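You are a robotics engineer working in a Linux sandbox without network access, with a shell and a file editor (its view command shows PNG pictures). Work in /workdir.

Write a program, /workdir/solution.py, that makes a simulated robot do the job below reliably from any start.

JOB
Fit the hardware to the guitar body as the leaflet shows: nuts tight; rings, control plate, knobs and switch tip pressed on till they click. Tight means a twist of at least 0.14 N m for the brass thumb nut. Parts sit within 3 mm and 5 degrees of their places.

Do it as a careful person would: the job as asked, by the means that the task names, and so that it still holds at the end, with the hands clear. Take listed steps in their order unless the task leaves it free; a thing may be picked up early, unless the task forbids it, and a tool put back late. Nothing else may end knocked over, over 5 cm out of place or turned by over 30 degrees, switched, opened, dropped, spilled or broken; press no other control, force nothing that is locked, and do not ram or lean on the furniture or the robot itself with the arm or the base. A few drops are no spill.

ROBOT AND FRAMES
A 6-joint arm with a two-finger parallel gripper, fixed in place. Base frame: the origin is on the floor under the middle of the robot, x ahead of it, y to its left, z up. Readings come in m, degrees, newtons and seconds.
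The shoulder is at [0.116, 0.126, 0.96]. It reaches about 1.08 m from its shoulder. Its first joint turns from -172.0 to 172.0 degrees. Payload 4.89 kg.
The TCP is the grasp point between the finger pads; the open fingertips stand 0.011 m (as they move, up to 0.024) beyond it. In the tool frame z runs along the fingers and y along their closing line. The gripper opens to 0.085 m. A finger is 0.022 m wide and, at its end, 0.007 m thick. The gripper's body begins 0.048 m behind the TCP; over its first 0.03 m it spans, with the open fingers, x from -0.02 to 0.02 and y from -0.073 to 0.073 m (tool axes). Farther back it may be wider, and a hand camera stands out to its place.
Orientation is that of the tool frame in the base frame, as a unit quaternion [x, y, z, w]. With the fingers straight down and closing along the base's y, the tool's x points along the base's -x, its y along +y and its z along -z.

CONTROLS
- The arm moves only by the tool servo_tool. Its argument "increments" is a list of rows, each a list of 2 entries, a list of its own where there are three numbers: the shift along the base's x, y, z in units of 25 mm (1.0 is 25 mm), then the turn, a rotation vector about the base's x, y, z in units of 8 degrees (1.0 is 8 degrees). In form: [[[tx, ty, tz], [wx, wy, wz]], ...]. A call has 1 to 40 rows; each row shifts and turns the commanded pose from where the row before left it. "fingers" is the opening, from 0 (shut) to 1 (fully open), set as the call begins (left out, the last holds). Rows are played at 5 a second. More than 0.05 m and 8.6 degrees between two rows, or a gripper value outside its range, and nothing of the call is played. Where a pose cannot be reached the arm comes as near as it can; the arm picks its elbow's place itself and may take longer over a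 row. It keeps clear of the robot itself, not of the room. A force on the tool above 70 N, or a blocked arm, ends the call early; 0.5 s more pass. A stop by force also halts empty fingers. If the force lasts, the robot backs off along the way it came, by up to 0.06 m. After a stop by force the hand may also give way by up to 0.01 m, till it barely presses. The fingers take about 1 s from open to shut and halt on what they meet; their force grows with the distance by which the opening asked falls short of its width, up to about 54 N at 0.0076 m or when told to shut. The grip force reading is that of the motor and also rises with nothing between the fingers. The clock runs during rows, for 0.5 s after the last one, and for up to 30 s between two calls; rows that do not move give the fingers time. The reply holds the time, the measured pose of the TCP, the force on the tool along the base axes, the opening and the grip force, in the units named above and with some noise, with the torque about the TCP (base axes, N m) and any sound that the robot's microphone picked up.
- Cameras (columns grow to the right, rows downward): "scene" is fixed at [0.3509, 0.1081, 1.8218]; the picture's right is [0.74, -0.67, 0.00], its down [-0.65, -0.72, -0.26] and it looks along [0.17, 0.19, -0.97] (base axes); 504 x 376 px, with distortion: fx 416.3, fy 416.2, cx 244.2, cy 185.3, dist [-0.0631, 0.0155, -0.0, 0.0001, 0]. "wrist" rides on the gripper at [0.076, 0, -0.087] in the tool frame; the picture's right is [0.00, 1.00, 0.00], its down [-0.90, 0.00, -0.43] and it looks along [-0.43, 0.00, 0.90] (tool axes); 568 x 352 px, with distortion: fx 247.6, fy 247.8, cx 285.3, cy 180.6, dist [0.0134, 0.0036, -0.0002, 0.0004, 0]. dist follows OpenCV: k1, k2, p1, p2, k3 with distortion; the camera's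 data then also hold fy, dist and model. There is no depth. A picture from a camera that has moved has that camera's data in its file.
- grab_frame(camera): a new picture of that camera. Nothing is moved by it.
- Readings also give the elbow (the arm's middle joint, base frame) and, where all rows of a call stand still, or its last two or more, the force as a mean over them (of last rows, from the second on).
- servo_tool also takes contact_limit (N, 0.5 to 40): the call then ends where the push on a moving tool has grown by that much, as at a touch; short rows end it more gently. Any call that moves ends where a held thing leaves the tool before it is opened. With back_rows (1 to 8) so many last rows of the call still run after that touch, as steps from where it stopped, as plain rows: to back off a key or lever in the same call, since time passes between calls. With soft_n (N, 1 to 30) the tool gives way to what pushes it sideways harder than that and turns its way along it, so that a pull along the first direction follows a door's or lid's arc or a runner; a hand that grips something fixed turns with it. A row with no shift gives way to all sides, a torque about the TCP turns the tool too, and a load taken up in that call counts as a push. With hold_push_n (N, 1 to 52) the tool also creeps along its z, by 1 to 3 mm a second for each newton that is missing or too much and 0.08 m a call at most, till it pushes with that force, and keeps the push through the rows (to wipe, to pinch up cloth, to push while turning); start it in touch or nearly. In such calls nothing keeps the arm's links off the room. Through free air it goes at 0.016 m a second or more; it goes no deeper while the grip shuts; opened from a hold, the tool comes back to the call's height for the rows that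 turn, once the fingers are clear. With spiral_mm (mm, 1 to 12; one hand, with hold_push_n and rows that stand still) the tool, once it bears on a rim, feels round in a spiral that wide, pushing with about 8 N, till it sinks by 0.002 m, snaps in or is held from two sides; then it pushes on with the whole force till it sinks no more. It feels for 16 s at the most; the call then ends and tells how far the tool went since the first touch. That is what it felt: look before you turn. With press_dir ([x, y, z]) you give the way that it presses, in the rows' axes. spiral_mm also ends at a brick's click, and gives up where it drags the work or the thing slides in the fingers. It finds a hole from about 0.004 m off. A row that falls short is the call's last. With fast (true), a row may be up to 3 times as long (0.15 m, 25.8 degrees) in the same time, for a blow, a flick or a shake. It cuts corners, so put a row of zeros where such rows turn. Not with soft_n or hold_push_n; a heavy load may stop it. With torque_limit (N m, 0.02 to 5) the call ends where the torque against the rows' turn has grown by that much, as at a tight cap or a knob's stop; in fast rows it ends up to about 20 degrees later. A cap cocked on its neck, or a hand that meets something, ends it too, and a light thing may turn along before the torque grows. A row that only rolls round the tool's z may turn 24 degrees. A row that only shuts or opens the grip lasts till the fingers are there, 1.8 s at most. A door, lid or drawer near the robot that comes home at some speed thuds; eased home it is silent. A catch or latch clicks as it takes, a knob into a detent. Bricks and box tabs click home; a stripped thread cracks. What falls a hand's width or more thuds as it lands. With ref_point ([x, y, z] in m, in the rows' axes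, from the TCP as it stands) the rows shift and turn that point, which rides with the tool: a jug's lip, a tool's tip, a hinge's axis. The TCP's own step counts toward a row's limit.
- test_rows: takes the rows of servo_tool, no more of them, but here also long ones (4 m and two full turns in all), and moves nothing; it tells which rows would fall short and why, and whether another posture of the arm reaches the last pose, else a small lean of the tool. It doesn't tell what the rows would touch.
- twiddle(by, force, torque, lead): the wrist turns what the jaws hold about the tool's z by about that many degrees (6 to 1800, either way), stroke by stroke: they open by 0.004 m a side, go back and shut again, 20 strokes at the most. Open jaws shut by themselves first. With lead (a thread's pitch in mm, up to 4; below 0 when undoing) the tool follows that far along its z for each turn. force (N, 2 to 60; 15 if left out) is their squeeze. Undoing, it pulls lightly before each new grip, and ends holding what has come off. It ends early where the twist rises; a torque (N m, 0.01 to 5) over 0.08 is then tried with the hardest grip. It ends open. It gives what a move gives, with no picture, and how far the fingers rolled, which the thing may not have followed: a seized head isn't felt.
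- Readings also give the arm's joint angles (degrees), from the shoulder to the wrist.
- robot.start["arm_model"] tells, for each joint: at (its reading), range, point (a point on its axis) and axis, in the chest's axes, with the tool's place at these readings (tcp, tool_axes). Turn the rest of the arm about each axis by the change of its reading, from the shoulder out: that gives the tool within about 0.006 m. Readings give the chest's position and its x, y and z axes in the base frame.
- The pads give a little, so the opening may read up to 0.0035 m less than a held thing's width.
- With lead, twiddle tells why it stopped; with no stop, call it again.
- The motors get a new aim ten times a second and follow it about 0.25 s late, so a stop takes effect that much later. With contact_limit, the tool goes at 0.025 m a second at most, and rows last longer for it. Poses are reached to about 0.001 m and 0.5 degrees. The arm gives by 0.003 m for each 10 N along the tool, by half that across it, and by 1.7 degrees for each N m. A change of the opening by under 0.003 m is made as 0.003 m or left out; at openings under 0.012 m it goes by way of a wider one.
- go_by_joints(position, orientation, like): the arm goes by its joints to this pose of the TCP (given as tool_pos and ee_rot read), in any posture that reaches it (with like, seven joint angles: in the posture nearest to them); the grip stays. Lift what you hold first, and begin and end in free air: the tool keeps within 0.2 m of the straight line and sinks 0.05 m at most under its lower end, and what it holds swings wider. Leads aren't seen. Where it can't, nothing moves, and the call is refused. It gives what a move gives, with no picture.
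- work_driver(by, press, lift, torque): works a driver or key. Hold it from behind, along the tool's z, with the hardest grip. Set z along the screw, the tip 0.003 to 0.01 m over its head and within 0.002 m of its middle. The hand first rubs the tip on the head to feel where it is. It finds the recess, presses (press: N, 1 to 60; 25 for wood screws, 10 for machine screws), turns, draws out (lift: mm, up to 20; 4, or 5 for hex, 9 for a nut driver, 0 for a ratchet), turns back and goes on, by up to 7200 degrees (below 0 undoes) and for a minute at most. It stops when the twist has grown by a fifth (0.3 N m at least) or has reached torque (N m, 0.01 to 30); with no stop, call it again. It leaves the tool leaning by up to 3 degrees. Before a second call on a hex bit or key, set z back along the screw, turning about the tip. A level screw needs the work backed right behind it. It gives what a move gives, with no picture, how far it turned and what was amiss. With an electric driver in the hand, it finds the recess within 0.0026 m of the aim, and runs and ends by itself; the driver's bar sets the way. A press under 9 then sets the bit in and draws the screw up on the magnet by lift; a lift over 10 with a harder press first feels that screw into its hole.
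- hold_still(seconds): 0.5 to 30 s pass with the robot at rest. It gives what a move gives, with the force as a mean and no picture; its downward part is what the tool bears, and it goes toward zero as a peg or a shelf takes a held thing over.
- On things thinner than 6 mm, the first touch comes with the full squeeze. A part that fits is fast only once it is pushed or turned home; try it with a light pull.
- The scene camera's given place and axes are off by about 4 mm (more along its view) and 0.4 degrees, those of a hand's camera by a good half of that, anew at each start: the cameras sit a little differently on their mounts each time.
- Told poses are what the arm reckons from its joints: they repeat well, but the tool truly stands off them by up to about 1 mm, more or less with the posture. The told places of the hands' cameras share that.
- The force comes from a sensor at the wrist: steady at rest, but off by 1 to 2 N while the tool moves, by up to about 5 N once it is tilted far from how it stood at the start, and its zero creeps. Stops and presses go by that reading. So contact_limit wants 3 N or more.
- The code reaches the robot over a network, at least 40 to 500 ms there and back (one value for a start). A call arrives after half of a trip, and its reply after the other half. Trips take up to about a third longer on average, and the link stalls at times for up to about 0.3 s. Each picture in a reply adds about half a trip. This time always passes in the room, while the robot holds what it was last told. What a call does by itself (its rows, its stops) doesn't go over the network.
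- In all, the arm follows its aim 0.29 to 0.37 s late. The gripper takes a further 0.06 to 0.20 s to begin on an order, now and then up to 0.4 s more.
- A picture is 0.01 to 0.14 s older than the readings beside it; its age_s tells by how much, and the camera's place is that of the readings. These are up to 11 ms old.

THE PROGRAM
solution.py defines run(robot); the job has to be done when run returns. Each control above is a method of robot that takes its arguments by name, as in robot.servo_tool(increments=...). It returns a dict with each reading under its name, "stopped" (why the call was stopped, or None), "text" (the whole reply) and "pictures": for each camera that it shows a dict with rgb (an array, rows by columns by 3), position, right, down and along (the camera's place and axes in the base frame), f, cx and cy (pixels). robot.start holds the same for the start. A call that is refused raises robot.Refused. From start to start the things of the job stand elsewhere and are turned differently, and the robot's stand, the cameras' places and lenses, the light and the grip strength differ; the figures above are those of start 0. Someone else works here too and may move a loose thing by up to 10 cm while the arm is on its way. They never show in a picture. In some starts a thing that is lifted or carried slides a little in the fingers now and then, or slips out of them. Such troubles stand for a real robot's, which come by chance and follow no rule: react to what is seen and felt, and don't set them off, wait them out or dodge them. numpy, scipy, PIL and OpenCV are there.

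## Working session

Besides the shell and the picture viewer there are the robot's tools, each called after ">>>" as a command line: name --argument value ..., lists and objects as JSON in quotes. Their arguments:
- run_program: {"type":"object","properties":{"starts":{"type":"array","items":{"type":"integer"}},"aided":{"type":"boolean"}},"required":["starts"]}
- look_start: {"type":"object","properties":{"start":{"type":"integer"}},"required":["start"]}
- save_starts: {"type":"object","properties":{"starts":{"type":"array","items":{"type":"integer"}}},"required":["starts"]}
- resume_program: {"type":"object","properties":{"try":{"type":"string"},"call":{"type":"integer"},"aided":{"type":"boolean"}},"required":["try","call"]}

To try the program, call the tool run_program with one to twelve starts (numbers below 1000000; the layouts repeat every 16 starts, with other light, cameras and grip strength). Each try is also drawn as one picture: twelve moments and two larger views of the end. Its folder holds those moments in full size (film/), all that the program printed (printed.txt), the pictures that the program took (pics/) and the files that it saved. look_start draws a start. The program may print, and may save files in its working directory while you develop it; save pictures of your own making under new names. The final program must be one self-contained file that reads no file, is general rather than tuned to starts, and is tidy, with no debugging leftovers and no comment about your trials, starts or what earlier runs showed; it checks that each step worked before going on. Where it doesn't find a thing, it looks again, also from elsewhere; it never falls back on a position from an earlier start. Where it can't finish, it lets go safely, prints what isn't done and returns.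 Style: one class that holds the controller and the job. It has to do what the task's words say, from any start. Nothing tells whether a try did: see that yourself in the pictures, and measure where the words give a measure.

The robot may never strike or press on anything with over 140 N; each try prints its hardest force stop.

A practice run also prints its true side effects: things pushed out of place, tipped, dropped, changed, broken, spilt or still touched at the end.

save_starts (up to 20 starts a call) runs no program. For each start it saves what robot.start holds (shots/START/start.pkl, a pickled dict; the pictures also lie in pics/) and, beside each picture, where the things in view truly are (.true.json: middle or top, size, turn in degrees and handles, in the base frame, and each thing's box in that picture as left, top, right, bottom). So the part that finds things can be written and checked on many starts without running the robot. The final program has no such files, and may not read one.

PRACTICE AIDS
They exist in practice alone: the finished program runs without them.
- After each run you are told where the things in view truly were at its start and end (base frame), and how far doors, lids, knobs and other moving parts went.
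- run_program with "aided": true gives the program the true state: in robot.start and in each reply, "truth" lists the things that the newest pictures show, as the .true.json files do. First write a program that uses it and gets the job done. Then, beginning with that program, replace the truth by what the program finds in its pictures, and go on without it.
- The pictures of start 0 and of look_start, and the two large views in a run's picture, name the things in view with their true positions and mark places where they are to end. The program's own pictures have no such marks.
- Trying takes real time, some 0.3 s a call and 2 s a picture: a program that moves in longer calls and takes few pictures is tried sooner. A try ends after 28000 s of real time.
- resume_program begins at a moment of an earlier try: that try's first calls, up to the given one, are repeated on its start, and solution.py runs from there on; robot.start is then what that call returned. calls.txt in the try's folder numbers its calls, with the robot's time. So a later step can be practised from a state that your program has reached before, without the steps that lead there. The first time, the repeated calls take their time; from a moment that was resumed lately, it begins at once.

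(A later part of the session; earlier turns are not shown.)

```bash
cd /workdir && cat src/a_geom.py
```

```text
"""Fit the hardware to a guitar body in the order of the leaflet.

Everything is found by fitting simple solid models to the pictures of the hand camera. Poses
are 4 x 4 matrices in metres; the models are written in millimetres, each standing on z = 0.
"""
from functools import cache
from itertools import product
from types import SimpleNamespace as Record

import cv2
import numpy as np
from scipy.interpolate import CubicSpline
from scipy.ndimage import map_coordinates, maximum_filter
from scipy.spatial.transform import Rotation

MM = 1e-3
X, Y, Z = np.eye(3)

# The tone of each paint on a level face, against that of the table, and how far it may stray.
PAINT = {name: k for k, name in enumerate("black brass cream hole maple mat paper red steel walnut".split())}
PAINTS = np.float32([(-0.17, -0.34, -1.2, 0.07, 0.08, 0.6), (0.07, 0.68, 0.0, 0.12, 0.25, 0.6),
                     (-0.13, -0.14, 0.3, 0.04, 0.06, 0.45), (-0.1, -0.15, -1.8, 0.4, 0.5, 0.8),
                     (-0.03, 0.01, 0.22, 0.04, 0.06, 0.4), (-0.25, -0.35, -0.3, 0.04, 0.06, 0.4),
                     (-0.16, -0.27, 0.3, 0.05, 0.06, 0.5), (0.34, -0.03, -0.43, 0.13, 0.15, 0.5),
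                     (-0.17, -0.27, 0.25, 0.05, 0.06, 0.5), (0.1, -0.09, -0.65, 0.07, 0.12, 0.4)])


# ---------------------------------------------------------------- geometry

def pose(axes=np.eye(3), origin=(0, 0, 0)):
    T = np.eye(4)
    T[:3, :3], T[:3, 3] = axes, origin
    return T


def shift(x=0.0, y=0.0, z=0.0):
    return pose(origin=(x, y, z))


def turn(axis, degrees, about=np.zeros(3)):
    R = cv2.Rodrigues(np.asarray(axis, float) * np.radians(degrees))[0]
    return pose(R, about - R @ about)


def nudge(step):
    return pose(cv2.Rodrigues(np.asarray(step[3:6], float))[0], step[:3])


def inverse(T):
    return pose(T[:3, :3].T, -T[:3, :3].T @ T[:3, 3])


def apply(T, points):
    return points @ T[:3, :3].T + T[:3, 3]


def length(v):
    return np.linalg.norm(v, axis=-1)


def dot(a, b):
    return (a * b).sum(-1)


def unit(v):
    return v / np.maximum(length(v), 1e-12)[..., None]


def angle(a, b):
    return np.degrees(np.arccos(np.clip(dot(unit(a), unit(b)), -1, 1)))


def align(a, b, about=np.zeros(3)):
    """The least turn that takes direction a to direction b."""
    axis = np.cross(a, b)
    if length(axis) < 1e-9:
        axis = np.cross(a, X if abs(a[0]) < 0.9 else Y)
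    return turn(unit(axis), angle(a, b), about)


def rotation_between(A, B):
    return Rotation.from_matrix(B[:3, :3] @ A[:3, :3].T).as_rotvec(degrees=True)


def heading(degrees):
    a = np.radians(degrees)
    return np.stack([np.cos(a), np.sin(a), 0 * a], -1)


def yaw_of(T):
    return np.degrees(np.arctan2(T[1, 0], T[0, 0]))


# ---------------------------------------------------------------- solid models

def block(x, y, half_x, half_y, low, high, paint=None, edges=1.0, filled=True):
    """A box. `edges` is the trust in its edges, or in its lower and its upper ones; if not filled it is only a drawing."""
    return Record(round=False, middle=np.array([x, y, (low + high) / 2]) * MM, paint=paint,
                  half=np.array([half_x, half_y, (high - low) / 2]) * MM, edges=np.ones(2) * edges, filled=filled)


def disc(x, y, radius, low, high, paint=None, edges=1.0, filled=True):
    solid = block(x, y, radius, radius, low, high, paint, edges, filled)
    solid.round = True
    return solid


def spaced(half, step):
    count = max(1, round(2 * half / step))
    return (np.arange(count) + 0.5) / count * 2 * half - half


def circle(radius, step):
    count = max(8, round(2 * np.pi * radius / step))
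    return heading(np.arange(count) * 360 / count)


def edge_samples(solid, step):
    """Points on the edges of a solid as rows of (point, tangent, trust)."""
    half, rows = solid.half, []
    levels = {-half[2], half[2]}
    if solid.round:
        rows = [(d * half[0] + z * Z, np.cross(Z, d)) for z in levels for d in circle(half[0], step * 0.6)]
    else:
        for along, first, second in ((0, 1, 2), (1, 0, 2), (2, 0, 1)):
            if half[along] > 0.7 * MM:
                for a, b, c in product(spaced(half[along] - 0.6 * MM, step), {-half[first], half[first]},
                                       {-half[second], half[second]}):
                    point = np.zeros(3)
                    point[[along, first, second]] = a, b, c
                    rows.append((point, np.eye(3)[along]))
    return [[*(solid.middle + p), *t, solid.edges[int(p[2] > 0)]] for p, t in rows if solid.edges[int(p[2] > 0)]]


def face_samples(solid, step, inset):
    """Points on the faces of a solid as rows of (point, normal)."""
    half, rows = solid.half, []
    inner = np.maximum(half - inset, 1e-5)
    for normal, first, second in ((2, 0, 1), (0, 1, 2), (1, 0, 2))[:1 if solid.round or not half[2] else 3]:
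        for sign, a, b in product((-1, 1), spaced(inner[first], step), spaced(inner[second], step)):
            if not solid.round or np.hypot(a, b) <= inner[0]:
                point = np.zeros(3)
                point[[normal, first, second]] = sign * half[normal], a, b
                rows.append((point, sign * np.eye(3)[normal]))
    if solid.round:
        rows += [(d * half[0] + z * Z, d) for d in circle(half[0], step) for z in spaced(inner[2], step)]
    return np.array([[*(solid.middle + p), *n] for p, n in rows])


def bulk(solids):
    """Solids packed into arrays, for distances and lines of sight."""
    return Record(middle=np.array([s.middle for s in solids]), half=np.array([s.half for s in solids]),
                  round=np.array([s.round for s in solids]), outline=None)


def distance(body, points):
    """Signed distance from points to a bulk, in its own frame."""
    away = np.abs(points[:, None] - body.middle)
    over = away - body.half
    if body.round.any():
        over[:, body.round, 0] = np.hypot(away[:, body.round, 0], away[:, body.round, 1]) - body.half[body.round, 0]
        over[:, body.round, 1] = -1.0
    gap = (length(np.maximum(over, 0)) + np.minimum(over.max(2), 0)).min(1)
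    if body.outline is not None:
        over = np.stack([body.outline(points), points[:, 2]], 1)
        gap = np.minimum(gap, length(np.maximum(over, 0)) + np.minimum(over.max(1), 0))
    return gap


def hidden(body, eye, points, grow):
    """Which points the bulk, grown by a margin, hides from the eye."""
    half = body.half + grow
    ray = (points - eye)[:, None] + 1e-12
    start = eye - body.middle
    first, second = (-half - start) / ray, (half - start) / ray
    enter, leave = np.minimum(first, second), np.maximum(first, second)
    if body.round.any():
        flat, start = ray[..., :2], start[body.round, :2]
        a, b = (flat ** 2).sum(2), (flat * start).sum(2)
        square = b * b - a * ((start ** 2).sum(1) - half[body.round, 0] ** 2)
        root = np.sqrt(np.maximum(square, 0))
        enter[:, body.round, 0] = np.where(square > 0, (-b - root) / a, np.inf)
        leave[:, body.round, 0] = (-b + root) / a
    enter, leave = np.maximum(enter.max(2), 0), np.minimum(leave.min(2), 1)
    covered = ((enter < leave) & (half > 0).all(1)).any(1)
    if body.outline is not None:
        below = points[:, 2] < -MM
        crossing = eye + ray[:, 0] * (-eye[2] / ray[:, 0, 2])[:, None]
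        covered |= below & (body.outline(crossing) < grow)
    return covered


def model(solids, step=2.5 * MM):
    """What the eye and the hand need to know of a thing that is made of these solids."""
    filled = [s for s in solids if s.filled]
    shape = bulk(filled)
    edges = np.array([row for s in solids for row in edge_samples(s, step)])
    shape.edges = edges[distance(shape, edges[:, :3]) > -0.2 * MM]
    shape.posts = [s for s in solids if s.round and s.edges.any() and s.half[2] > 3 * MM]
    faces, shape.paints = [], []
    for solid in (s for s in solids if s.paint):
        rows = face_samples(solid, step * 1.3, 1.2 * MM)
        others = [s for s in solids if s is not solid and (s.filled or s.paint and solid.filled)]
        if others:
            keep = distance(bulk(others), rows[:, :3] + rows[:, 3:] * 0.1 * MM) > (MM if solid.filled else 0)
            rows = rows[keep]
        faces += list(rows)
        shape.paints += [PAINT[solid.paint]] * len(rows)
    shape.faces, shape.paints = np.array(faces), np.array(shape.paints, int)
    shape.skin = np.vstack([skin(s, 2 * step) for s in filled])
    shape.low, shape.high = shape.skin.min(0), shape.skin.max(0)
    shape.centre = (shape.low + shape.high) / 2
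    shape.radius = length(shape.high - shape.centre)
    return shape


def skin(solid, step):
    """Points all over a solid, its corners included."""
    if solid.round:
        levels = np.linspace(-1, 1, int(2 * solid.half[2] / step) + 2) * solid.half[2]
        points = [d * solid.half[0] + z * Z for d in circle(solid.half[0], step * 0.6) for z in levels]
        return solid.middle + np.array(points + [-solid.half[2] * Z, solid.half[2] * Z])
    grid = np.array(list(product(*(np.linspace(-1, 1, int(2 * h / step) + 2) for h in solid.half))))
    return solid.middle + grid[np.abs(grid).max(1) > 0.999] * solid.half


def hole(x, y, radius, z):
    return disc(x, y, radius, z, z, "hole", filled=False)


def part_model(solids, grips, rests, spins, step=2.5 * MM):
    """A part. `grips` are the (axis, box) across which it can be pinched, `rests` its directions
    that can point up, the usual ones first, and `spins` its turns about z that change nothing."""
    shape = model(solids, step)
    shape.grips, shape.rests, shape.spins, shape.is_round = grips, unit(np.array(rests)), spins, len(spins) > 2
    shape.ups = np.array([turn(Z, spin)[:3, :3] @ up for up in shape.rests for spin in spins])
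    shape.doubts = np.repeat([0.0, 0.02, 0.05, 0.05, 0.05][:len(rests)], len(spins))
    return shape


def pickup_model(wood):
    return part_model([block(0, 0, 18, 35, 0, 24, wood, 0.7), block(0, 0, 17, 34, 24, 25.5, wood, 0)]
                      + [block(x, 0, 1.5, 28, 25.8, 25.8, "steel", filled=False) for x in (-8, 8)],
                      [(axis, block(0, 0, 18, 35, 0, 24)) for axis in (X, Y)], (Z, X, Y, -Z), HALF_TURNS)


def guitar_model():
    """The body; its top is z = 0, x runs to the neck and the controls lie on the side of -y."""
    rim = np.array([
        (161.8, -28.2), (157.7, -50.0), (152.4, -69.5), (141.4, -87.9), (120.6, -96.5), (90.5, -99.4),
        (70.5, -96.8), (50.5, -93.1), (30.8, -97.8), (11.0, -109.9), (-18.8, -124.8), (-49.3, -132.0),
        (-79.5, -135.8), (-109.7, -131.6), (-140.2, -119.1), (-164.3, -95.9), (-175.2, -64.7),
        (-177.6, -30.0), (-173.8, 5.0), (-166.6, 39.8), (-156.5, 71.5), (-139.4, 99.9), (-109.4, 121.8),
        (-74.5, 132.6), (-39.0, 126.7), (-8.9, 114.4), (21.4, 101.5), (50.5, 90.0), (80.5, 95.1),
        (110.5, 103.0), (140.5, 106.9), (163.1, 99.6), (177.8, 75.5), (173.4, 49.8), (168.1, 27.2)]) * MM
    run = np.r_[0, np.cumsum(length(np.diff(rim, axis=0)))]
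    curve, along = CubicSpline(run, rim), np.linspace(0, run[-1], 160)
    cavities = [block(x, y, a, b, 0, 0, filled=False) for x, y, a, b in
                ((-10, 0, 18.6, 35.7), (63.8, 0, 18.5, 35.7), (-66.1, -96, 46.7, 10.8), (134, 0, 27, 28.1))]
    posts = [solid for side in (-1, 1) for solid in (
        disc(-62, 37 * side, 7.85, 0, 4), disc(-62, 37 * side, 2.25, 4, 18, edges=0),
        disc(-110, 41 * side, 6.9, 0, 2), disc(-110, 41 * side, 3, 2, 25, edges=0))]
    shape = model(cavities + posts, 3.5 * MM)
    edges = shape.edges
    on_post = distance(shape, edges[:, :3]) < MM
    edges = edges[(edges[:, 0] < 160 * MM) & ~(on_post & (edges[:, 2] < MM))]
    flat = np.zeros((len(along), 1))
    shape.rim = np.hstack([curve(along), flat])
    shape.edges = np.vstack([edges, np.hstack([shape.rim, unit(curve(along, 1)), flat, flat + 0.6])])
    shape.cavities, shape.centre, shape.radius = bulk(cavities), np.zeros(3), 0.2
    shape.low, shape.high = shape.rim.min(0) - Z, shape.rim.max(0) + shape.high[2] * Z

    inside = np.zeros((600, 600), np.uint8)
    cv2.fillPoly(inside, [np.round(shape.rim[:, :2] / MM + 300).astype(np.int32)], 1)
    field = (cv2.distanceTransform(1 - inside, cv2.DIST_L2, 5) - cv2.distanceTransform(inside, cv2.DIST_L2, 5)) * MM
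    shape.outline = lambda points: map_coordinates(field, points[:, 1::-1].T / MM + 300, order=1, mode="nearest")
    faces = face_samples(block(0, 0, 180, 140, -1, 0), 0.02, 0)
    shape.faces = faces[(faces[:, 5] > 0) & (shape.outline(faces) < -0.008) & (distance(shape.cavities, faces[:, :3]) > 0.005)]
    shape.paints = np.full(len(shape.faces), PAINT["red"])
    return shape


def finger_reach(opening):
    """How far the fingertips stand beyond the TCP; they swing forward as they shut."""
    return np.sqrt(0.0575 ** 2 - (opening / 2 - 0.0057) ** 2) - 0.033


def hand_solids(opening, swell=0.0):
    """The pads first, then the rest of the fingers and the gripper's body, in the tool frame."""
    gap, tip = opening / 2 / MM, finger_reach(opening) / MM
    layers = ((11 + swell, 0, 7.2 + swell, 37.5, 0), (8, 0, 13, 38, 17), (13.5, 2, 22, 52, 36))
    fingers = [block(0, side * (gap + (inner + outer) / 2), half, (outer - inner) / 2, tip - back, tip - front)
               for half, inner, outer, back, front in layers for side in (-1, 1)]
    links = [block(0, side * (gap + 16), 19.5, 16, tip - 75, tip - 46) for side in (-1, 1)]
    return fingers + links + [block(0, 0, 20, max(gap + 32, 64), -100, -50), disc(0, 0, 44, -110, -74),
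                              disc(0, 0, 50, -170, -110)]


@cache
def hand_skin(millimetres):
    """Points all over the hand at an opening, and the room that each of them needs."""
    solids = hand_solids(millimetres * MM, 1.0)
    skins = [skin(solid, (5 if k < 2 else 12) * MM) for k, solid in enumerate(solids)]
    margins = [np.full(len(points), (0.4, 1.0, 3.0)[min(k // 2, 2)] * MM) for k, points in enumerate(skins)]
    return np.vstack(skins), np.concatenate(margins)


ATTITUDES = np.array([turn(heading(towards), lean) @ turn(Z, spin) @ turn(Y, 180) for spin in range(0, 360, 15)
                      for lean, towards in [(0, 0), *product((10, 20, 30, 40), range(0, 360, 30))]])
GUITAR = guitar_model()
GUITAR_HEIGHT = 40 * MM
MAT_HEIGHT = 9 * MM
MAT_OFFSET = 0.31
FLOORS = (0.0, MAT_HEIGHT, GUITAR_HEIGHT)
MAT = model([block(0, 0, 80, 130, 0, 9, "mat")], 9 * MM)
LEAFLET = model([block(0, 161, 210, 161, -3, 0, "paper")], 15 * MM)
LEAFLET_FOOT = model([block(0, 96, 212, 98, 0, 20)], 0.1)
LEAFLET_LEAN = turn(X, 55)
HALF_TURNS, ANY_TURN = (0, 180), range(0, 360, 15)
SHAPES = {
    "walnut pickup": pickup_model("walnut"),
    "maple pickup": pickup_model("maple"),
    "ring": part_model([block(x, 0, 2.5, 44, 0, 8.8, "cream", 0) for x in (-21.5, 21.5)]
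                       + [block(0, y, 19, 4, 0, 8.8, "cream", 0) for y in (-40, 40)]
                       + [block(0, 0, 24, 44, 0, 8.8, filled=False), block(0, 0, 19, 36, 0, 8.8, filled=False)],
                       [(X, block(0, 0, 24, 44, 0, 8.8))] + [(Y, block(0, y, 19, 4, 0, 8.8)) for y in (-40, 40)],
                       (Z,), HALF_TURNS),
    "control plate": part_model([block(0, 0, 14.8, 54, 11, 13, "steel"), block(0, 0, 10, 46, 0, 11, edges=0),
                                 disc(0, 36, 5.7, 13, 14.2, "black"), disc(0, 36, 2, 14.2, 30, "black", 0.5)]
                                + [solid for y in (-36, 0) for solid in (
                                    disc(0, y, 5.5, 13, 15, edges=0), disc(0, y, 3, 15, 28, edges=0.3))],
                                [(X, block(0, 0, 14.8, 54, 11, 13))],
                                [Z] + [(side * x, 0, z) for x, z in ((79, -62), (92, 40)) for side in (-1, 1)], (0,)),
    "tailpiece": part_model([block(0, 0, 8.9, 51.9, 0, 12, "black")]
                            + [hole(0, y, 3.55, z) for y in (-41, 41) for z in (0, 12)],
                            [(axis, block(0, 0, 8.9, 51.9, 0, 12)) for axis in (X, Z)], (Z, X, Y), HALF_TURNS),
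    "bridge": part_model([block(0, 0, 7, 43.8, 0, 11, "steel")]
                         + [block(0, (k - 2.5) * 10.4, 2.8, 3.8, 11, 14, "brass", 0.4) for k in range(6)]
                         + [hole(0, y, 2.95, z) for y in (-37, 37) for z in (0, 11)],
                         [(X, block(0, 0, 7, 43.8, 0, 11)), (Z, block(0, 0, 2.8, 30, 0, 14))],
                         (Z, X, Y, -Z), HALF_TURNS),
    "nut": part_model([disc(0, 0, 5.2, 0, 2.7, edges=0.7), disc(0, 0, 9.3, 2.7, 13.2, "brass"),
                       *(disc(0, 0, 3.1, z, z, filled=False) for z in (0, 13.2))],
                      [(Y, block(0, 0, 0, 9.55, 3, 13)), (Z, block(0, 0, 4, 4, 0, 13))],
                      (Z, X, -Z), ANY_TURN, 2 * MM),
    "knob": part_model([disc(0, 0, 9, 0, 8, "walnut", (0.7, 0)), disc(0, 0, 8.5, 8, 16, "walnut", (0, 1)),
                        disc(0, 0, 8.5, 16, 16, "maple", 0, False), hole(0, 0, 3.1, 0)],
                       [(Y, block(0, 0, 0, 9.1, 0, 16)), (Z, block(0, 0, 7, 7, 0, 16))],
                       (Z, X, -Z), ANY_TURN, 2 * MM),
    "switch tip": part_model([disc(0, 0, 6.1, 0, 17.4, "cream"), disc(0, 0, 4.8, 17.4, 18.5, "cream", 0.5),
                              hole(0, 0, 2, 0)],
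                             [(Y, block(0, 0, 0, 6.1, 0, 17.4)), (Z, block(0, 0, 3.5, 3.5, 0, 18.5))],
                             (X, Z, -Z), ANY_TURN, 1.5 * MM),
}


def resting(shape, up):
    """The pose of a shape that lies on z = 0 over the origin, with its direction `up` pointing up."""
    T = align(up, Z) @ shift(*-shape.centre)
    return shift(z=-apply(T, shape.skin)[:, 2].min()) @ T


def levelled(shape, T):
    """The pose turned about its centre till the shape lies in the nearest of its rests."""
    up = shape.ups[np.argmax(shape.ups @ T[2, :3])]
    if shape.is_round and abs(up[2]) < 0.5:
        up = unit(T[2, :3] * [1, 1, 0])
    return align(T[:3, :3] @ up, Z, apply(T, shape.centre)) @ T


def is_level(shape, T):
    return length(apply(levelled(shape, T), shape.skin) - apply(T, shape.skin)).max() < 1.5 * MM


def ranked(trials):
    """Trials, each a tuple that begins with a score, the best first."""
    return sorted(trials, key=lambda trial: -trial[0])


def best_of(trials):
    return ranked([*trials, (-1.0, None)])[0]


def grasp_table(shape):
    """Every way to pinch a part: tool poses in its frame, with widths, costs and families of like attitude."""
    poses, rows = [], []
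    for across, box in shape.grips:
        inward, width = X if across[2] else -Z, 2 * box.half @ across
        frame = pose(np.stack([np.cross(across, inward), across, inward], 1), box.middle)
        half = abs(box.half @ frame[:3, :3])
        patch = np.array([(a, 0, b) for a in spaced(half[0], 2 * MM) for b in spaced(half[2], MM)])
        most = min(1.0, 0.022 / max(half) / 2) * len(patch)
        for pitch in (0,) if shape.is_round and across[2] else range(0, 360, 5):
            local = patch @ turn(Y, pitch)[:3, :3]
            tips = np.array(list(product(np.arange(-4, 5) * max(2.5 * MM, max(half) / 6), [0],
                                         local[:, 2].min() + np.arange(1.0, 34 + max(half) / MM) * MM)))
            inside = tips[:, None] - local
            inside = np.minimum(0.011 - abs(inside[..., 0]), 0.018 - abs(inside[..., 2] - 0.018))
            hold = np.clip(inside / (3 * MM), 0, 1)
            firm = hold.sum(1) > 0.012 * most
            hold, tips, depths = hold[firm], tips[firm], inside[firm].max(1)
            lever = length(apply(frame, hold @ patch / hold.sum(1)[:, None]) - shape.centre)
            costs = 400 * lever + 100 * abs(tips[:, 0]) + 60 * width - 12 * np.log(np.minimum(hold.sum(1) / most, 0.8))
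            for flip in (0, 180):
                tools = np.tile(turn(Z, flip), (len(tips), 1, 1))
                tools[:, :3, 3] = tips - finger_reach(width) * Z
                poses.append(frame @ turn(Y, pitch) @ tools)
                rows += [(width, depth, cost, len(poses)) for depth, cost in zip(depths, costs)]
    widths, depths, costs, families = np.transpose(rows)
    return Record(poses=np.concatenate(poses), widths=widths, depths=depths, costs=costs, families=families)


def regrasps(shape, up):
    """How many pinches it takes to bring a part upright that rests with its direction `up` pointing up."""
    if abs(up[2]) > 0.7:
        return 0 if up[2] > 0 else 2
    return 1 if shape.is_round or any(abs(across @ up) + across[2] < 0.5 for across, _ in shape.grips) else 2


def slot(name, x, y, entry, rest, seat, yaw=0, press=None):
    """A part's place on the guitar. Its underside engages at the height `entry`, comes to lie at `rest`
    and ends at `seat`; `press` is the (height on the part, opening) for fingertips that press it home."""
    return Record(name=name, pose=shift(x * MM, y * MM) @ turn(Z, yaw), entry=entry * MM, rest=rest * MM,
                  seat=seat * MM, press=press and np.array(press) * MM, part=None, done=False)


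SLOTS = [slot("walnut pickup", -10, 0, 0, -12, -12), slot("maple pickup", 63.8, 0, 0, -12, -12),
         *(slot("ring", x, 0, 13.5, 2, 0, press=(8.8, 41)) for x in (-10, 63.8)),
         slot("tailpiece", -110, 0, 25, 2, 2), slot("bridge", -62, 0, 18, 4, 4),
         *(slot("nut", -110, y, 25, 19.8, 14) for y in (-41, 41)),
         slot("control plate", -66.1, -96, 0, -8, -11, -90, press=(13, 16)),
         slot("switch tip", -30.1, -96, 19, 10.5, 5, press=(18.7, 0)),
         *(slot("knob", x, -96, 16.5, 6.7, 5, press=(16, 0)) for x in (-102.1, -66.1))]
PLATE = [slot.name for slot in SLOTS].index("control plate")
```

```bash
cd /workdir && cat src/b_vision.py src/c_arm.py
```

```text
# ---------------------------------------------------------------- pictures

def make_view(picture):
    """A picture with its camera; `told` is the camera's pose as the robot gives it."""
    axes = Rotation.from_matrix(np.stack([picture[k] for k in ("right", "down", "along")], 1)).as_matrix()
    told = pose(axes, picture["position"])
    return Record(told=told, pose=told, image=cv2.GaussianBlur(np.float32(picture["rgb"]), (0, 0), 0.6),
                  focal=np.array([picture["f"], picture.get("fy", picture["f"])]),
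                  middle=np.array([picture["cx"], picture["cy"]]),
                  lens=np.asarray(picture.get("dist", np.zeros(5)), float), hand=[], table=None)


def to_pixels(view, points):
    """Pixels of points that are given in the camera's frame."""
    flat = points[..., :2] / np.maximum(points[..., 2:], MM)
    x, y = flat[..., 0], flat[..., 1]
    k1, k2, p1, p2, k3 = view.lens
    r = np.minimum(x * x + y * y, 3.0)
    bent = np.stack([x * k + 2 * p1 * x * y + p2 * (r + 2 * x * x),
                     y * k + p1 * (r + 2 * y * y) + 2 * p2 * x * y], -1)
    return bent * view.focal + view.middle


def project(view, points):
    return to_pixels(view, apply(inverse(view.pose), points))


def sample(image, pixels, how=cv2.INTER_LINEAR):
    grid = np.float32(pixels).reshape(len(pixels), -1, 2)
    values = cv2.remap(image, grid[..., 0], grid[..., 1], how, borderMode=cv2.BORDER_REPLICATE)
    return values.reshape(pixels.shape[:-1] + image.shape[2:])


def in_sight(view, points, things):
    """Which points the view shows; `things` are the (shape, pose) that may be in the way."""
    pixels = project(view, points)
    seen = ((pixels > 3) & (pixels < np.array(view.image.shape[1::-1]) - 4)).all(1)
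    for (shape, T), grow in [(t, 0.6 * MM) for t in view.hand] + [(t, -0.1 * MM) for t in things]:
        if seen.any():
            back = inverse(T)
            seen[seen] = ~hidden(shape, apply(back, view.pose[:3, 3]), apply(back, points[seen]), grow)
    return seen


def edges_from(shape, eye):
    """The edges of a shape with the flanks of its round solids, as seen from a point in its frame."""
    rows = [shape.edges]
    for post in shape.posts:
        to_eye = (eye - post.middle) * [1, 1, 0]
        lean = min(post.half[0] / max(length(to_eye), 1e-6), 1.0)
        for side, z in product((-1, 1), spaced(post.half[2] - MM, 1.5 * MM)):
            out = unit(to_eye) * lean + side * np.cross(Z, unit(to_eye)) * np.sqrt(1 - lean ** 2)
            rows.append([[*(post.middle + out * post.half[0] + z * Z), *Z, post.edges.mean() * (lean < 0.3)]])
    return np.vstack(rows)


def outline_in(view, shape, T, others):
    """The edge points of a shape that a view shows: world points, pixels, normals and trust."""
    rows = edges_from(shape, apply(inverse(T), view.pose[:3, 3]))
    rows = rows[in_sight(view, apply(T, rows[:, :3]), [(shape, T), *others])]
    points = apply(T, rows[:, :3])
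    pixels = project(view, points)
    run = project(view, points + rows[:, 3:6] @ T[:3, :3].T * 1e-4) - pixels
    scale = view.focal[0] * 1e-4 / length(points - view.pose[:3, 3])
    tangents = unit(run)
    normals = tangents[:, ::-1] * [1, -1]
    apart = pixels[None] - pixels[:, None]
    across, along = np.abs((apart * normals[:, None]).sum(2)), np.abs((apart * tangents[:, None]).sum(2))
    crowded = ((across > 0.7) & (across < 2.2) & (along < 2.5) & (np.abs(tangents @ tangents.T) > 0.97)).any(1)
    return points, pixels, normals, rows[:, 6] * np.minimum(length(run) / scale, 1) * np.where(crowded, 0.4, 1)


def find_edges(view, pixels, normals, reach):
    """Along each normal, how far off the likeliest edge is and how clear it is, from 0 to 1."""
    steps = np.arange(-reach - 1.5, reach + 1.6, 0.5)
    tangents = normals[:, ::-1] * [-1, 1]
    grid = (pixels[:, None, None] + steps[:, None, None] * normals[:, None, None]
            + np.array([-1, 0, 1])[:, None] * tangents[:, None, None])
    patch = sample(view.image, grid, cv2.INTER_CUBIC)
    profile = patch.mean(2)
    slope = length(profile[:, 2:] - profile[:, :-2])
    skew = length(patch[:, 1:-1, 2] - patch[:, 1:-1, 0]) / 2
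    contrast = np.maximum(slope - skew, 0) / (length(profile[:, 1:-1]) + 40)
    peaks = (slope[:, 1:-1] >= slope[:, 2:]) & (slope[:, 1:-1] > slope[:, :-2])
    clear = (contrast / (contrast + 0.03))[:, 1:-1] * peaks
    best, row = np.argmax(clear * np.exp(-0.5 * (steps[2:-2] / reach) ** 2), 1), np.arange(len(pixels))
    before, at, after = (slope[row, best + k] for k in range(3))
    fine = np.clip(0.5 * (before - after) / np.minimum(before - 2 * at + after, -1e-6), -0.5, 0.5)
    return steps[2:-2][best] + 0.5 * fine, clear[row, best]


def pixel_slopes(view, points, normals, about, axes):
    """How pixels move along their normals as points shift along and turn about these axes."""
    moves = [np.broadcast_to(a, points.shape) for a in axes.T] + [np.cross(a, points - about) for a in axes.T]
    moved = project(view, points + np.array(moves) * 1e-5) - project(view, points)
    return (moved * normals).sum(2).T / 1e-5


def fit(shape, start, views, freedom, reaches, others=(), axes=np.eye(3), mount=None):
    """Move a shape from `start` till its edges lie on those of the views.

    `freedom` is how far (mm, degrees) it may be off along and about `axes`. With `mount`, the
    place of the camera on the hand is fitted too, and kept in that record.
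    """
    spread = np.r_[np.array(freedom[:3]) * MM, np.radians(freedom[3:])]
    if mount:
        spread = np.r_[spread, [5 * MM] * 3, np.radians([0.6] * 3)]
    state, T = np.zeros(len(spread)), start
    frame = pose(axes, apply(start, shape.centre))
    for reach in reaches:
        slopes, offsets, trusts = [], [], []
        for view in views:
            points, pixels, normals, trust = outline_in(view, shape, T, others)
            if len(points) < 4:
                continue
            offset, clear = find_edges(view, pixels, normals, reach)
            slope = pixel_slopes(view, points, normals, apply(T, shape.centre), axes)
            if mount:
                slope = np.hstack([slope, -pixel_slopes(view, points, normals, view.pose[:3, 3], view.pose[:3, :3])])
            slopes.append(slope * spread)
            offsets.append(offset)
            trusts.append(trust * clear ** 2)
        if not slopes:
            break
        slope, offset, trust = np.vstack(slopes), np.concatenate(offsets), np.concatenate(trusts)
        step = np.zeros(len(spread))
        for _ in range(5):
            weight = trust / (1 + ((offset - slope @ step) / (0.35 * reach)) ** 2) / (0.7 * reach) ** 2
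            step = np.linalg.solve(slope.T @ (slope * weight[:, None]) + np.eye(len(spread)),
                                   slope.T @ (weight * offset) - state)
        state += step
        T = frame @ nudge(state * spread) @ inverse(frame) @ start
        if mount:
            mount.pose = mount.pose @ nudge((step * spread)[6:])
            for view in views:
                view.pose = view.told @ mount.pose
    return T


def tone(rgb):
    """Colours as the logarithms of red over green, green over blue, and green."""
    return np.log(np.maximum(rgb, 0) + 4) @ np.float32([[1, 0, 0], [-1, 1, 1], [0, -1, 0]])


def likeness(tones, paints, upward=1.0):
    """How well tones, taken against that of the table, suit these paints; side faces are darker and vary more."""
    side = 1 - np.clip(upward, 0, 1)[..., None]
    off = (tones - PAINTS[paints, :3] - side * np.float32([0.04, 0.08, -0.75])) / PAINTS[paints, 3:] / (1 + 0.7 * side)
    return 1 / (1 + dot(off, off) / 4) ** 2


def edge_match(shape, T, views, others=()):
    """How well the views bear out the edges of a shape at T, from 0 to 1."""
    found, sought = 0.0, 3.0
    for view in views:
        _, pixels, normals, trust = outline_in(view, shape, T, others)
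        if len(pixels):
            offset, clear = find_edges(view, pixels, normals, 1.5)
            found += trust @ (clear * np.exp(-0.5 * (offset / 0.8) ** 2))
            sought += trust.sum()
    return found / sought


def paint_match(shape, T, views, others=()):
    """How well the views bear out its paints, from 0 to 1. A hole has to be darker than the face around it."""
    points, normals = apply(T, shape.faces[:, :3]), shape.faces[:, 3:] @ T[:3, :3].T
    found, sought = np.zeros((2, len(PAINTS)))
    for view in views:
        seen = dot(unit(view.pose[:3, 3] - points), normals) > 0.35
        seen &= (shape.paints != PAINT["steel"]) | (normals[:, 2] > 0.5)
        seen[seen] = in_sight(view, points[seen] + normals[seen] * 0.2 * MM, [(shape, T), *others])
        if seen.any():
            paints, facing = shape.paints[seen], normals[seen]
            tones = tone(sample(view.image, project(view, points[seen]))) - view.table
            suits, weights = likeness(tones, paints, facing[:, 2]), np.clip(facing[:, 2], 0.3, 1)
            holes = paints == PAINT["hole"]
            around = ~holes & (facing @ facing[np.argmax(holes)] > 0.9)
            if around.any():
                suits[holes] = np.clip((np.median(tones[around, 2]) - tones[holes, 2]) / 0.6, 0, 1)
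                weights[holes] = 3.0
            found += np.bincount(paints, suits * weights, len(PAINTS))
            sought += np.bincount(paints, weights, len(PAINTS))
    if not sought.any():
        return 0.0
    return np.exp(np.average(np.log(found / np.maximum(sought, 1e-9) + 0.03), weights=sought ** 0.3))


def score(shape, T, views, others=()):
    return edge_match(shape, T, views, others) * (0.15 + paint_match(shape, T, views, others))


# ---------------------------------------------------------------- searching

def chart(views, frame, half, cell, others=()):
    """Evidence on a grid of level planes: for a height, maps of edges in 8 directions and of each paint."""
    x, y = np.meshgrid(*(np.arange(-h, h, cell) for h in half))
    flat = np.stack([x, y, 0 * x], -1)
    sides = np.float32(heading(np.arange(8) * 22.5))

    @cache
    def layer(level):
        points = apply(frame, flat + level * 2 * cell * Z)
        total, count = np.zeros((8 + len(PAINTS),) + x.shape, np.float32), np.zeros(x.shape, np.float32)
        for view in views:
            coarse = points[2::4, 2::4]
            seen = in_sight(view, coarse.reshape(-1, 3), others).reshape(coarse.shape[:2])
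            if not seen.any():
                continue
            seen = cv2.resize(np.float32(seen), x.shape[::-1]) ** 2
            blur = 0.4 * cell * view.focal[0] / length(view.pose[:3, 3] - coarse).min()
            image = sample(cv2.GaussianBlur(view.image, (0, 0), blur), project(view, points))
            down, right = np.gradient(image, axis=(0, 1))
            slopes = np.array([length(right * a + down * b) for a, b, _ in sides])
            contrast = np.maximum(slopes - np.roll(slopes, 4, 0), 0) / (length(image) + 40)
            tones = tone(image) - view.table
            total += seen * np.array([*(contrast / (contrast + 0.03)), *(likeness(tones, p) for p in PAINT.values())])
            count += seen
        return total / np.maximum(count, 0.7)

    return Record(layer=layer, frame=frame, cell=cell, points=flat)


def stencil(shape, rest, cell):
    """The edges and paints of a resting shape that show from above, as rows of (point, channel, weight)."""
    back = inverse(rest)

    def shown(points):
        return sum(~hidden(shape, apply(back, 0.3 * Z + 0.08 * side), points, -0.1 * MM)
                   for side in heading(np.arange(4) * 90.0 + 45)) >= 3

    edges = edges_from(shape, apply(back, Z))
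    tangents = edges[:, 3:6] @ rest[:3, :3].T
    flanks = np.arange(len(edges)) >= len(shape.edges)
    keep = (shown(edges[:, :3]) | flanks) & (abs(tangents[:, 2]) < 0.85) & (edges[:, 6] > 0)
    top = (shape.faces[:, 3:] @ rest[2, :3] > 0.5) & shown(shape.faces[:, :3] + shape.faces[:, 3:] * 0.2 * MM)
    keep, top = (np.flatnonzero(k)[::1 + k.sum() // most] for k, most in ((keep, 70), (top, 45)))
    weights = np.bincount(shape.paints[top], minlength=len(PAINTS))[shape.paints[top]] ** -0.6
    return Record(edges=apply(rest, edges[keep, :3]), trusts=edges[keep, 6] / edges[keep, 6].sum(),
                  normals=np.degrees(np.arctan2(tangents[keep, 1], tangents[keep, 0])) + 90,
                  faces=apply(rest, shape.faces[top, :3]), paints=shape.paints[top],
                  weights=weights / max(weights.sum(), 1e-9))


def search(maps, shape, rest, floors, spins, count):
    """The likeliest poses of a shape that rests in a given way; `floors` maps heights to where they are."""
    marks, (rows, columns) = stencil(shape, rest, maps.cell), maps.points.shape[:2]

    def gather(points, channels, weights):
        total = np.zeros((rows, columns), np.float32)
        for (x, y, level), channel, weight in zip(np.int32(np.round(points / maps.cell / [1, 1, 2])), channels, weights):
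            total[max(-y, 0):rows - max(y, 0), max(-x, 0):columns - max(x, 0)] += np.float32(weight) * maps.layer(
                level)[channel, max(y, 0):rows + min(y, 0), max(x, 0):columns + min(x, 0)]
        return total

    poses = [shift(z=height) @ turn(Z, spin) for height in floors if np.any(floors[height]) for spin in spins]
    best, which = np.zeros((rows, columns), np.float32), np.zeros((rows, columns), int)
    for k, T in enumerate(poses):
        edges = gather(apply(T, marks.edges), np.int32(np.round((marks.normals + yaw_of(T)) / 22.5)) % 8, marks.trusts)
        value = edges * (0.15 + gather(apply(T, marks.faces), 8 + marks.paints, marks.weights)) * floors[T[2, 3]]
        which[value > best] = k
        best = np.maximum(best, value)
    peaks = np.argwhere((best == maximum_filter(best, int(8 * MM / maps.cell) + 3)) & (best > 0.02))
    peaks = sorted(map(tuple, peaks), key=lambda peak: -best[peak])[:count]
    return [maps.frame @ shift(*maps.points[p]) @ poses[which[p]] @ rest for p in peaks]


# ---------------------------------------------------------------- the controller and the job

class GuitarJob:
    """Drives the arm and does the job. A step that fails raises RuntimeError."""

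    STILL = [[0.0] * 3, [0.0] * 3]
    FULL_OPENING = 85 * MM
    NUT_TORQUE = 0.2
    GIVE = np.array([0.15, 0.15, 0.3]) * MM

    def __init__(self, robot):
        self.robot = robot
        self.sounds = ""
        self.read(robot.start)
        arm = robot.start["arm_model"]
        points, axes = np.array(arm["point"]), np.array(arm["axis"])
        flat = points - np.outer(points @ axes[1], axes[1])
        self.arm = Record(base=np.array(robot.start["chest position"]) + points[0], roll=arm["range"][6][1] - 2,
                          offset=(points[6] - points[0]) @ axes[1], upper=length(flat[3] - flat[1]),
                          fore=length(flat[4] - flat[3]), wrist=abs((points[6] - points[4]) @ axes[5]),
                          hand=(arm["tcp"] - points[5]) @ axes[6])
        self.camera = inverse(self.tool) @ make_view(robot.start["pictures"]["wrist"]).told
        self.mount = Record(pose=np.eye(4))
        self.table = 0.74
        self.tone = None
        self.guitar = None
        self.leaflet = []
        self.mats = []
        self.slots = [Record(**vars(slot)) for slot in SLOTS]
        self.parts = [Record(name=slot.name, shape=SHAPES[slot.name], pose=None, seen=None, mistaken=[], staged=False)
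                      for slot in SLOTS]
        self.snags = []
        self.held = None
        self.grasp = None
        self.width = 0.0
        self.grasps = {}
        self.tare = np.zeros(3)

    # ---- readings and motion

    def read(self, reply):
        self.tool = pose(Rotation.from_quat(reply["ee_rot"]).as_matrix(), reply["tool_pos"])
        self.opening = reply["grip_width"]
        self.force = np.array(reply.get("mean force", reply["force"]))
        self.sounds += str(reply.get("heard", ""))
        self.reply = reply
        return reply

    def posture(self, T):
        """The arm at one or many tool poses: its spare reach, its last joint's roll, where its wrist lies."""
        arm, x, z = self.arm, T[..., :3, 0], T[..., :3, 2]
        knuckle = T[..., :3, 3] - arm.hand * z
        out = knuckle - arm.base
        ahead = heading(np.degrees(np.arctan2(out[..., 1], out[..., 0])
                                   - np.arcsin(np.minimum(1.0, arm.offset / length(out[..., :2])))))
        side = np.cross(Z, ahead)
        link = unit(np.cross(z, side))
        wrist = knuckle - arm.wrist * link
        stretch = np.hypot(dot(wrist - arm.base, ahead), wrist[..., 2] - arm.base[2])
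        roll = np.degrees(np.arctan2(dot(np.cross(x, link), z), -dot(link, x)))
        spare = arm.upper + arm.fore - 6 * MM - stretch
        return Record(spare=spare, roll=roll, ahead=ahead,
                      ok=(spare > 0) & (stretch > 0.25) & (abs(roll) < arm.roll) & (abs(dot(z, side)) < 0.94),
                      joints=np.stack([knuckle + 0.06 * z, knuckle, wrist, wrist - arm.offset * side], -2))

    def waypoints(self, start, goal, step):
        """Poses on a straight way to the goal, with the wrist rolling evenly within its range."""
        rolls = self.posture(start).roll, self.posture(goal).roll
        lean = angle(start[:3, 2], goal[:3, 2])
        axis = unit(np.cross(start[:3, 2], goal[:3, 2])) if lean > 1e-3 else X
        turning = max(length(rotation_between(start, goal)), np.hypot(lean, rolls[1] - rolls[0]))
        count = int(max(length(goal[:3, 3] - start[:3, 3]) / step, turning / 7.0)) + 1
        while count < 400:
            poses = []
            for share in np.arange(1, count) / count:
                T = pose(turn(axis, lean * share)[:3, :3] @ start[:3, :3],
                         start[:3, 3] + share * (goal[:3, 3] - start[:3, 3]))
                posture = self.posture(T)
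                T[:3, 3] += posture.ahead * min(posture.spare + 2 * MM, 0)
                slip = rolls[0] + share * (rolls[1] - rolls[0]) - self.posture(T).roll
                poses.append(T @ turn(Z, slip))
            poses.append(goal)
            if all(length(rotation_between(a, b)) < 8 and length(b[:3, 3] - a[:3, 3]) < 0.048
                   for a, b in zip([start] + poses, poses)):
                return poses
            count += 1 + count // 8
        raise RuntimeError("no smooth way for the arm")

    def way(self, start, goals, step):
        return [T for a, b in zip([start, *goals], goals) for T in self.waypoints(a, b, step)]

    def play(self, rows, **options):
        """Play rows, in several calls if need be; tells whether they all ran."""
        for first in range(0, len(rows), 40):
            self.read(self.robot.servo_tool(increments=rows[first:first + 40], **options))
            if self.has_lost_load():
                raise RuntimeError(f"the {self.held.name} has slipped out of the fingers")
            if self.reply["stopped"]:
                return False
        return True

    def has_lost_load(self):
        return self.held is not None and self.opening < self.width - 4 * MM

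    def move(self, *goals, step=0.04, **options):
        poses = self.way(self.tool, goals, step)
        return self.play([[((b[:3, 3] - a[:3, 3]) / 0.025).tolist(), (rotation_between(a, b) / 8).tolist()]
                          for a, b in zip([self.tool] + poses, poses)] + [self.STILL], **options)

    def is_at(self, goal, within, degrees):
        return length(goal[:3, 3] - self.tool[:3, 3]) < within and length(rotation_between(self.tool, goal)) < degrees

    def go(self, *goals, step=0.04, opening=None):
        """Move through free air and come to rest at the last goal."""
        options = {} if opening is None else {"fingers": min(opening / self.FULL_OPENING, 1.0)}
        for legs in (goals, goals[-1:], goals[-1:]):
            if not self.move(*legs, step=step, **options) and (len(legs) > 1 or "left" not in self.reply["stopped"]):
                raise RuntimeError(f"the arm was stopped: {self.reply['stopped']}")
            if self.is_at(goals[-1], 4 * MM, 2):
                return
        raise RuntimeError("the arm fell short of its goal")

    def home_in(self, goal, within=0.35 * MM):
        """Go to a pose close by as exactly as the arm can."""
        for _ in range(5):
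            if self.is_at(goal, within, 0.4):
                break
            self.go(goal, step=0.01)

    def lower(self, goal, step, limit):
        """Go slowly to a pose; tells whether the hand got there without a touch."""
        return self.move(goal, step=step, contact_limit=limit)

    def set_fingers(self, opening):
        self.play([self.STILL] * 4, fingers=min(opening / self.FULL_OPENING, 1.0))

    def ease(self):
        """Give way till the tool presses on nothing."""
        for _ in range(3):
            push = self.force - self.tare
            if length(push) < 2.5:
                break
            axes = self.tool[:3, :3]
            self.play([[(axes @ (push @ axes * self.GIVE) / 0.025).tolist(), [0.0] * 3]] + [self.STILL] * 2)

    def raised(self, T, height):
        """The pose lifted till the TCP is at this height, drawn in where the arm is too short."""
        T = shift(z=max(0.0, height - T[2, 3])) @ T
        posture = self.posture(T)
        return shift(*posture.ahead * min(posture.spare, 0)) @ T

    def hang(self, T):
        """How far the fingertips, or what they hold, reach under the TCP at a tool pose."""
        if not self.held:
            return 0.028
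        return T[2, 3] - apply(T @ inverse(self.grasp), self.held.shape.skin)[:, 2].min()

    def travel(self, goal, opening=None):
        """Go up, across over everything on the table, and down to the goal; a load is carried low."""
        height = self.table + GUITAR_HEIGHT + (0.01 if self.held else 0.036) + max(self.hang(self.tool), self.hang(goal))
        back = -Y if self.guitar is None else -self.guitar[:3, 1]
        for rise, aside in product((0, 0.01, 0.02, 0.03, 0.05, 0.1, 0.2, 0.3), (0, 0.08)):
            if aside and rise < 0.03:
                continue
            ends = [self.raised(T, height + rise) for T in (self.tool, goal)]
            route = [ends[0], *(self.raised(shift(*back * aside) @ T, 0) for T in ends if aside), ends[1]]
            poses = np.array(self.way(route[0], route[1:], 0.01 if self.held else 0.02))
            if self.room(poses, max(opening or 0, self.opening), self.things(), self.held).min() > 6 * MM:
                break
        if self.held:
            route = [route[0], route[0], *route, route[-1], route[-1]]
        self.go(*route, goal, opening=opening, step=0.025 if self.held else 0.04)

    # ---- room for the hand

    def things(self, but=None):
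        """The (shape, pose) of everything that is known to lie on the table."""
        known = [(p.shape, p.pose) for p in self.parts if p.pose is not None and p is not but and p is not self.held]
        return known + self.leaflet + self.mats + ([(GUITAR, self.guitar)] if self.guitar is not None else [])

    def gaps(self, points, things, table=None, horizon=0.02):
        """How far each point is from the table and, up to the horizon, from these things."""
        flat = points.reshape(-1, 3)
        gap, low, high = flat[:, 2] - (table or self.table), flat.min(0), flat.max(0)
        for shape, T in things:
            centre = apply(T, shape.centre)
            if length(centre - np.clip(centre, low, high)) < shape.radius + horizon:
                local = apply(inverse(T), flat)
                near = ((local > shape.low - horizon) & (local < shape.high + horizon)).all(1)
                if near.any():
                    gap[near] = np.minimum(gap[near], distance(shape, local[near]))
        return gap.reshape(points.shape[:-1])

    def room(self, poses, opening, things, load=None):
        """The least room that the wrist, the camera, the hand and its load have to spare at each tool pose."""
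        def spread(tools, points):
            return points @ tools[:, :3, :3].transpose(0, 2, 1) + tools[:, None, :3, 3]

        balls = np.hstack([spread(poses, apply(self.camera, -12 * MM * Z[None])), self.posture(poses).joints])
        spare = (self.gaps(balls, things, horizon=0.09) - [0.034, 0.05, 0.06, 0.07, 0.065]).min(1)
        points, margins = hand_skin(round(opening / MM))
        if load:
            points = np.vstack([points, apply(inverse(self.grasp), load.shape.skin)])
            margins = np.r_[margins, np.zeros(len(load.shape.skin))]
        clear = spare > 0
        if clear.any():
            gaps = self.gaps(spread(poses[clear], points), things, horizon=0.012)
            spare[clear] = np.minimum(spare[clear], (gaps - margins).min(1))
        return spare

    def easiest(self, poses, costs, opening, things):
        """Of these tool poses, the cheapest that the arm can take with room to spare: (cost, index, room)."""
        posture = self.posture(poses)
        sights = poses[:, :3, :3] @ -self.camera[:3, 3]
        costs = (costs + 0.3 * angle(poses[:, :3, 2], -Z) + 0.3 * np.maximum(angle(sights, -Z) - 45, 0)
                 + 400 * np.maximum(0.03 - posture.spare, 0) + 0.3 * np.maximum(abs(posture.roll) - 150, 0)
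                 + 0.005 * abs(posture.roll))
        for snag in self.snags:
            costs = costs + 20 * ((length(poses[:, :3, 3] - snag[:3, 3]) < 0.012) & (abs(dot(poses[:, :3, 1], snag[:3, 1])) > 0.95))
        order = np.flatnonzero(posture.ok & (posture.spare > 5 * MM))
        order, most = order[np.argsort(costs[order])], -6 * MM
        for batch in np.split(order, np.arange(2, len(order), 16)):
            if len(batch):
                rooms = self.room(poses[batch], opening, things)
                most = max(most, rooms.max())
                if most > 0:
                    first = batch[np.argmax(rooms > 0)]
                    return costs[first], first, most
        return np.inf, None, most

    # ---- looking

    def look(self):
        view = make_view(self.robot.grab_frame(camera="wrist")["pictures"]["wrist"])
        self.tool = view.told @ inverse(self.camera)
        view.pose, view.table = view.told @ self.mount.pose, self.tone
        view.hand = [(bulk(hand_solids(self.opening)), self.tool)]
        return view

    def aim(self, point, span, ray, but=None):
        """Put the camera about `span` from a point, looking at it as nearly along `ray` as the arm allows."""
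        index, slant, back = np.meshgrid(np.arange(len(ATTITUDES)), (8, 18, 28), (0, 0.025, 0.06, 0.11))
        poses, slant, back = ATTITUDES[index.ravel()], slant.ravel(), back.ravel()
        sights = dot(poses[:, :3, :3], (heading(slant) @ np.array([Z, -X, Y]))[:, None])
        eyes = point - sights * (span + back)[:, None]
        poses[:, :3, 3] = eyes - poses[:, :3, :3] @ self.camera[:3, 3]
        posture = self.posture(poses)
        cost = (angle(sights, ray) + 0.25 * angle(poses[:, :3, 2], -Z) + 0.1 * abs(slant - 18) + 250 * back
                + 0.015 * abs(posture.roll - self.posture(self.tool).roll))
        usable = np.flatnonzero(posture.ok)
        lines = point + 4 * MM * Z - sights[usable, None] * np.array([8, 14, 21, 30, 42, 60])[:, None] * MM
        cost[usable] += 40 * (self.gaps(lines, self.things(but), horizon=MM) < 0).any(1)
        order = usable[np.argsort(cost[usable])]
        for batch in np.split(order, np.arange(12, len(order), 12)):
            for k in batch[self.room(poses[batch], self.FULL_OPENING, self.things(), self.held) > 8 * MM]:
                self.travel(poses[k], None if self.held else self.FULL_OPENING)
                return self.look()
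        raise RuntimeError("no place to look from")

    def on_guitar(self, x, y, z=0.0):
        return apply(self.guitar, np.array([x, y, z]))

    def slanted(self, bearing, slant):
        """A line of sight that is `slant` degrees off the vertical, towards a bearing on the guitar."""
        return heading(yaw_of(self.guitar) + bearing) * np.sin(np.radians(slant)) - Z * np.cos(np.radians(slant))
```

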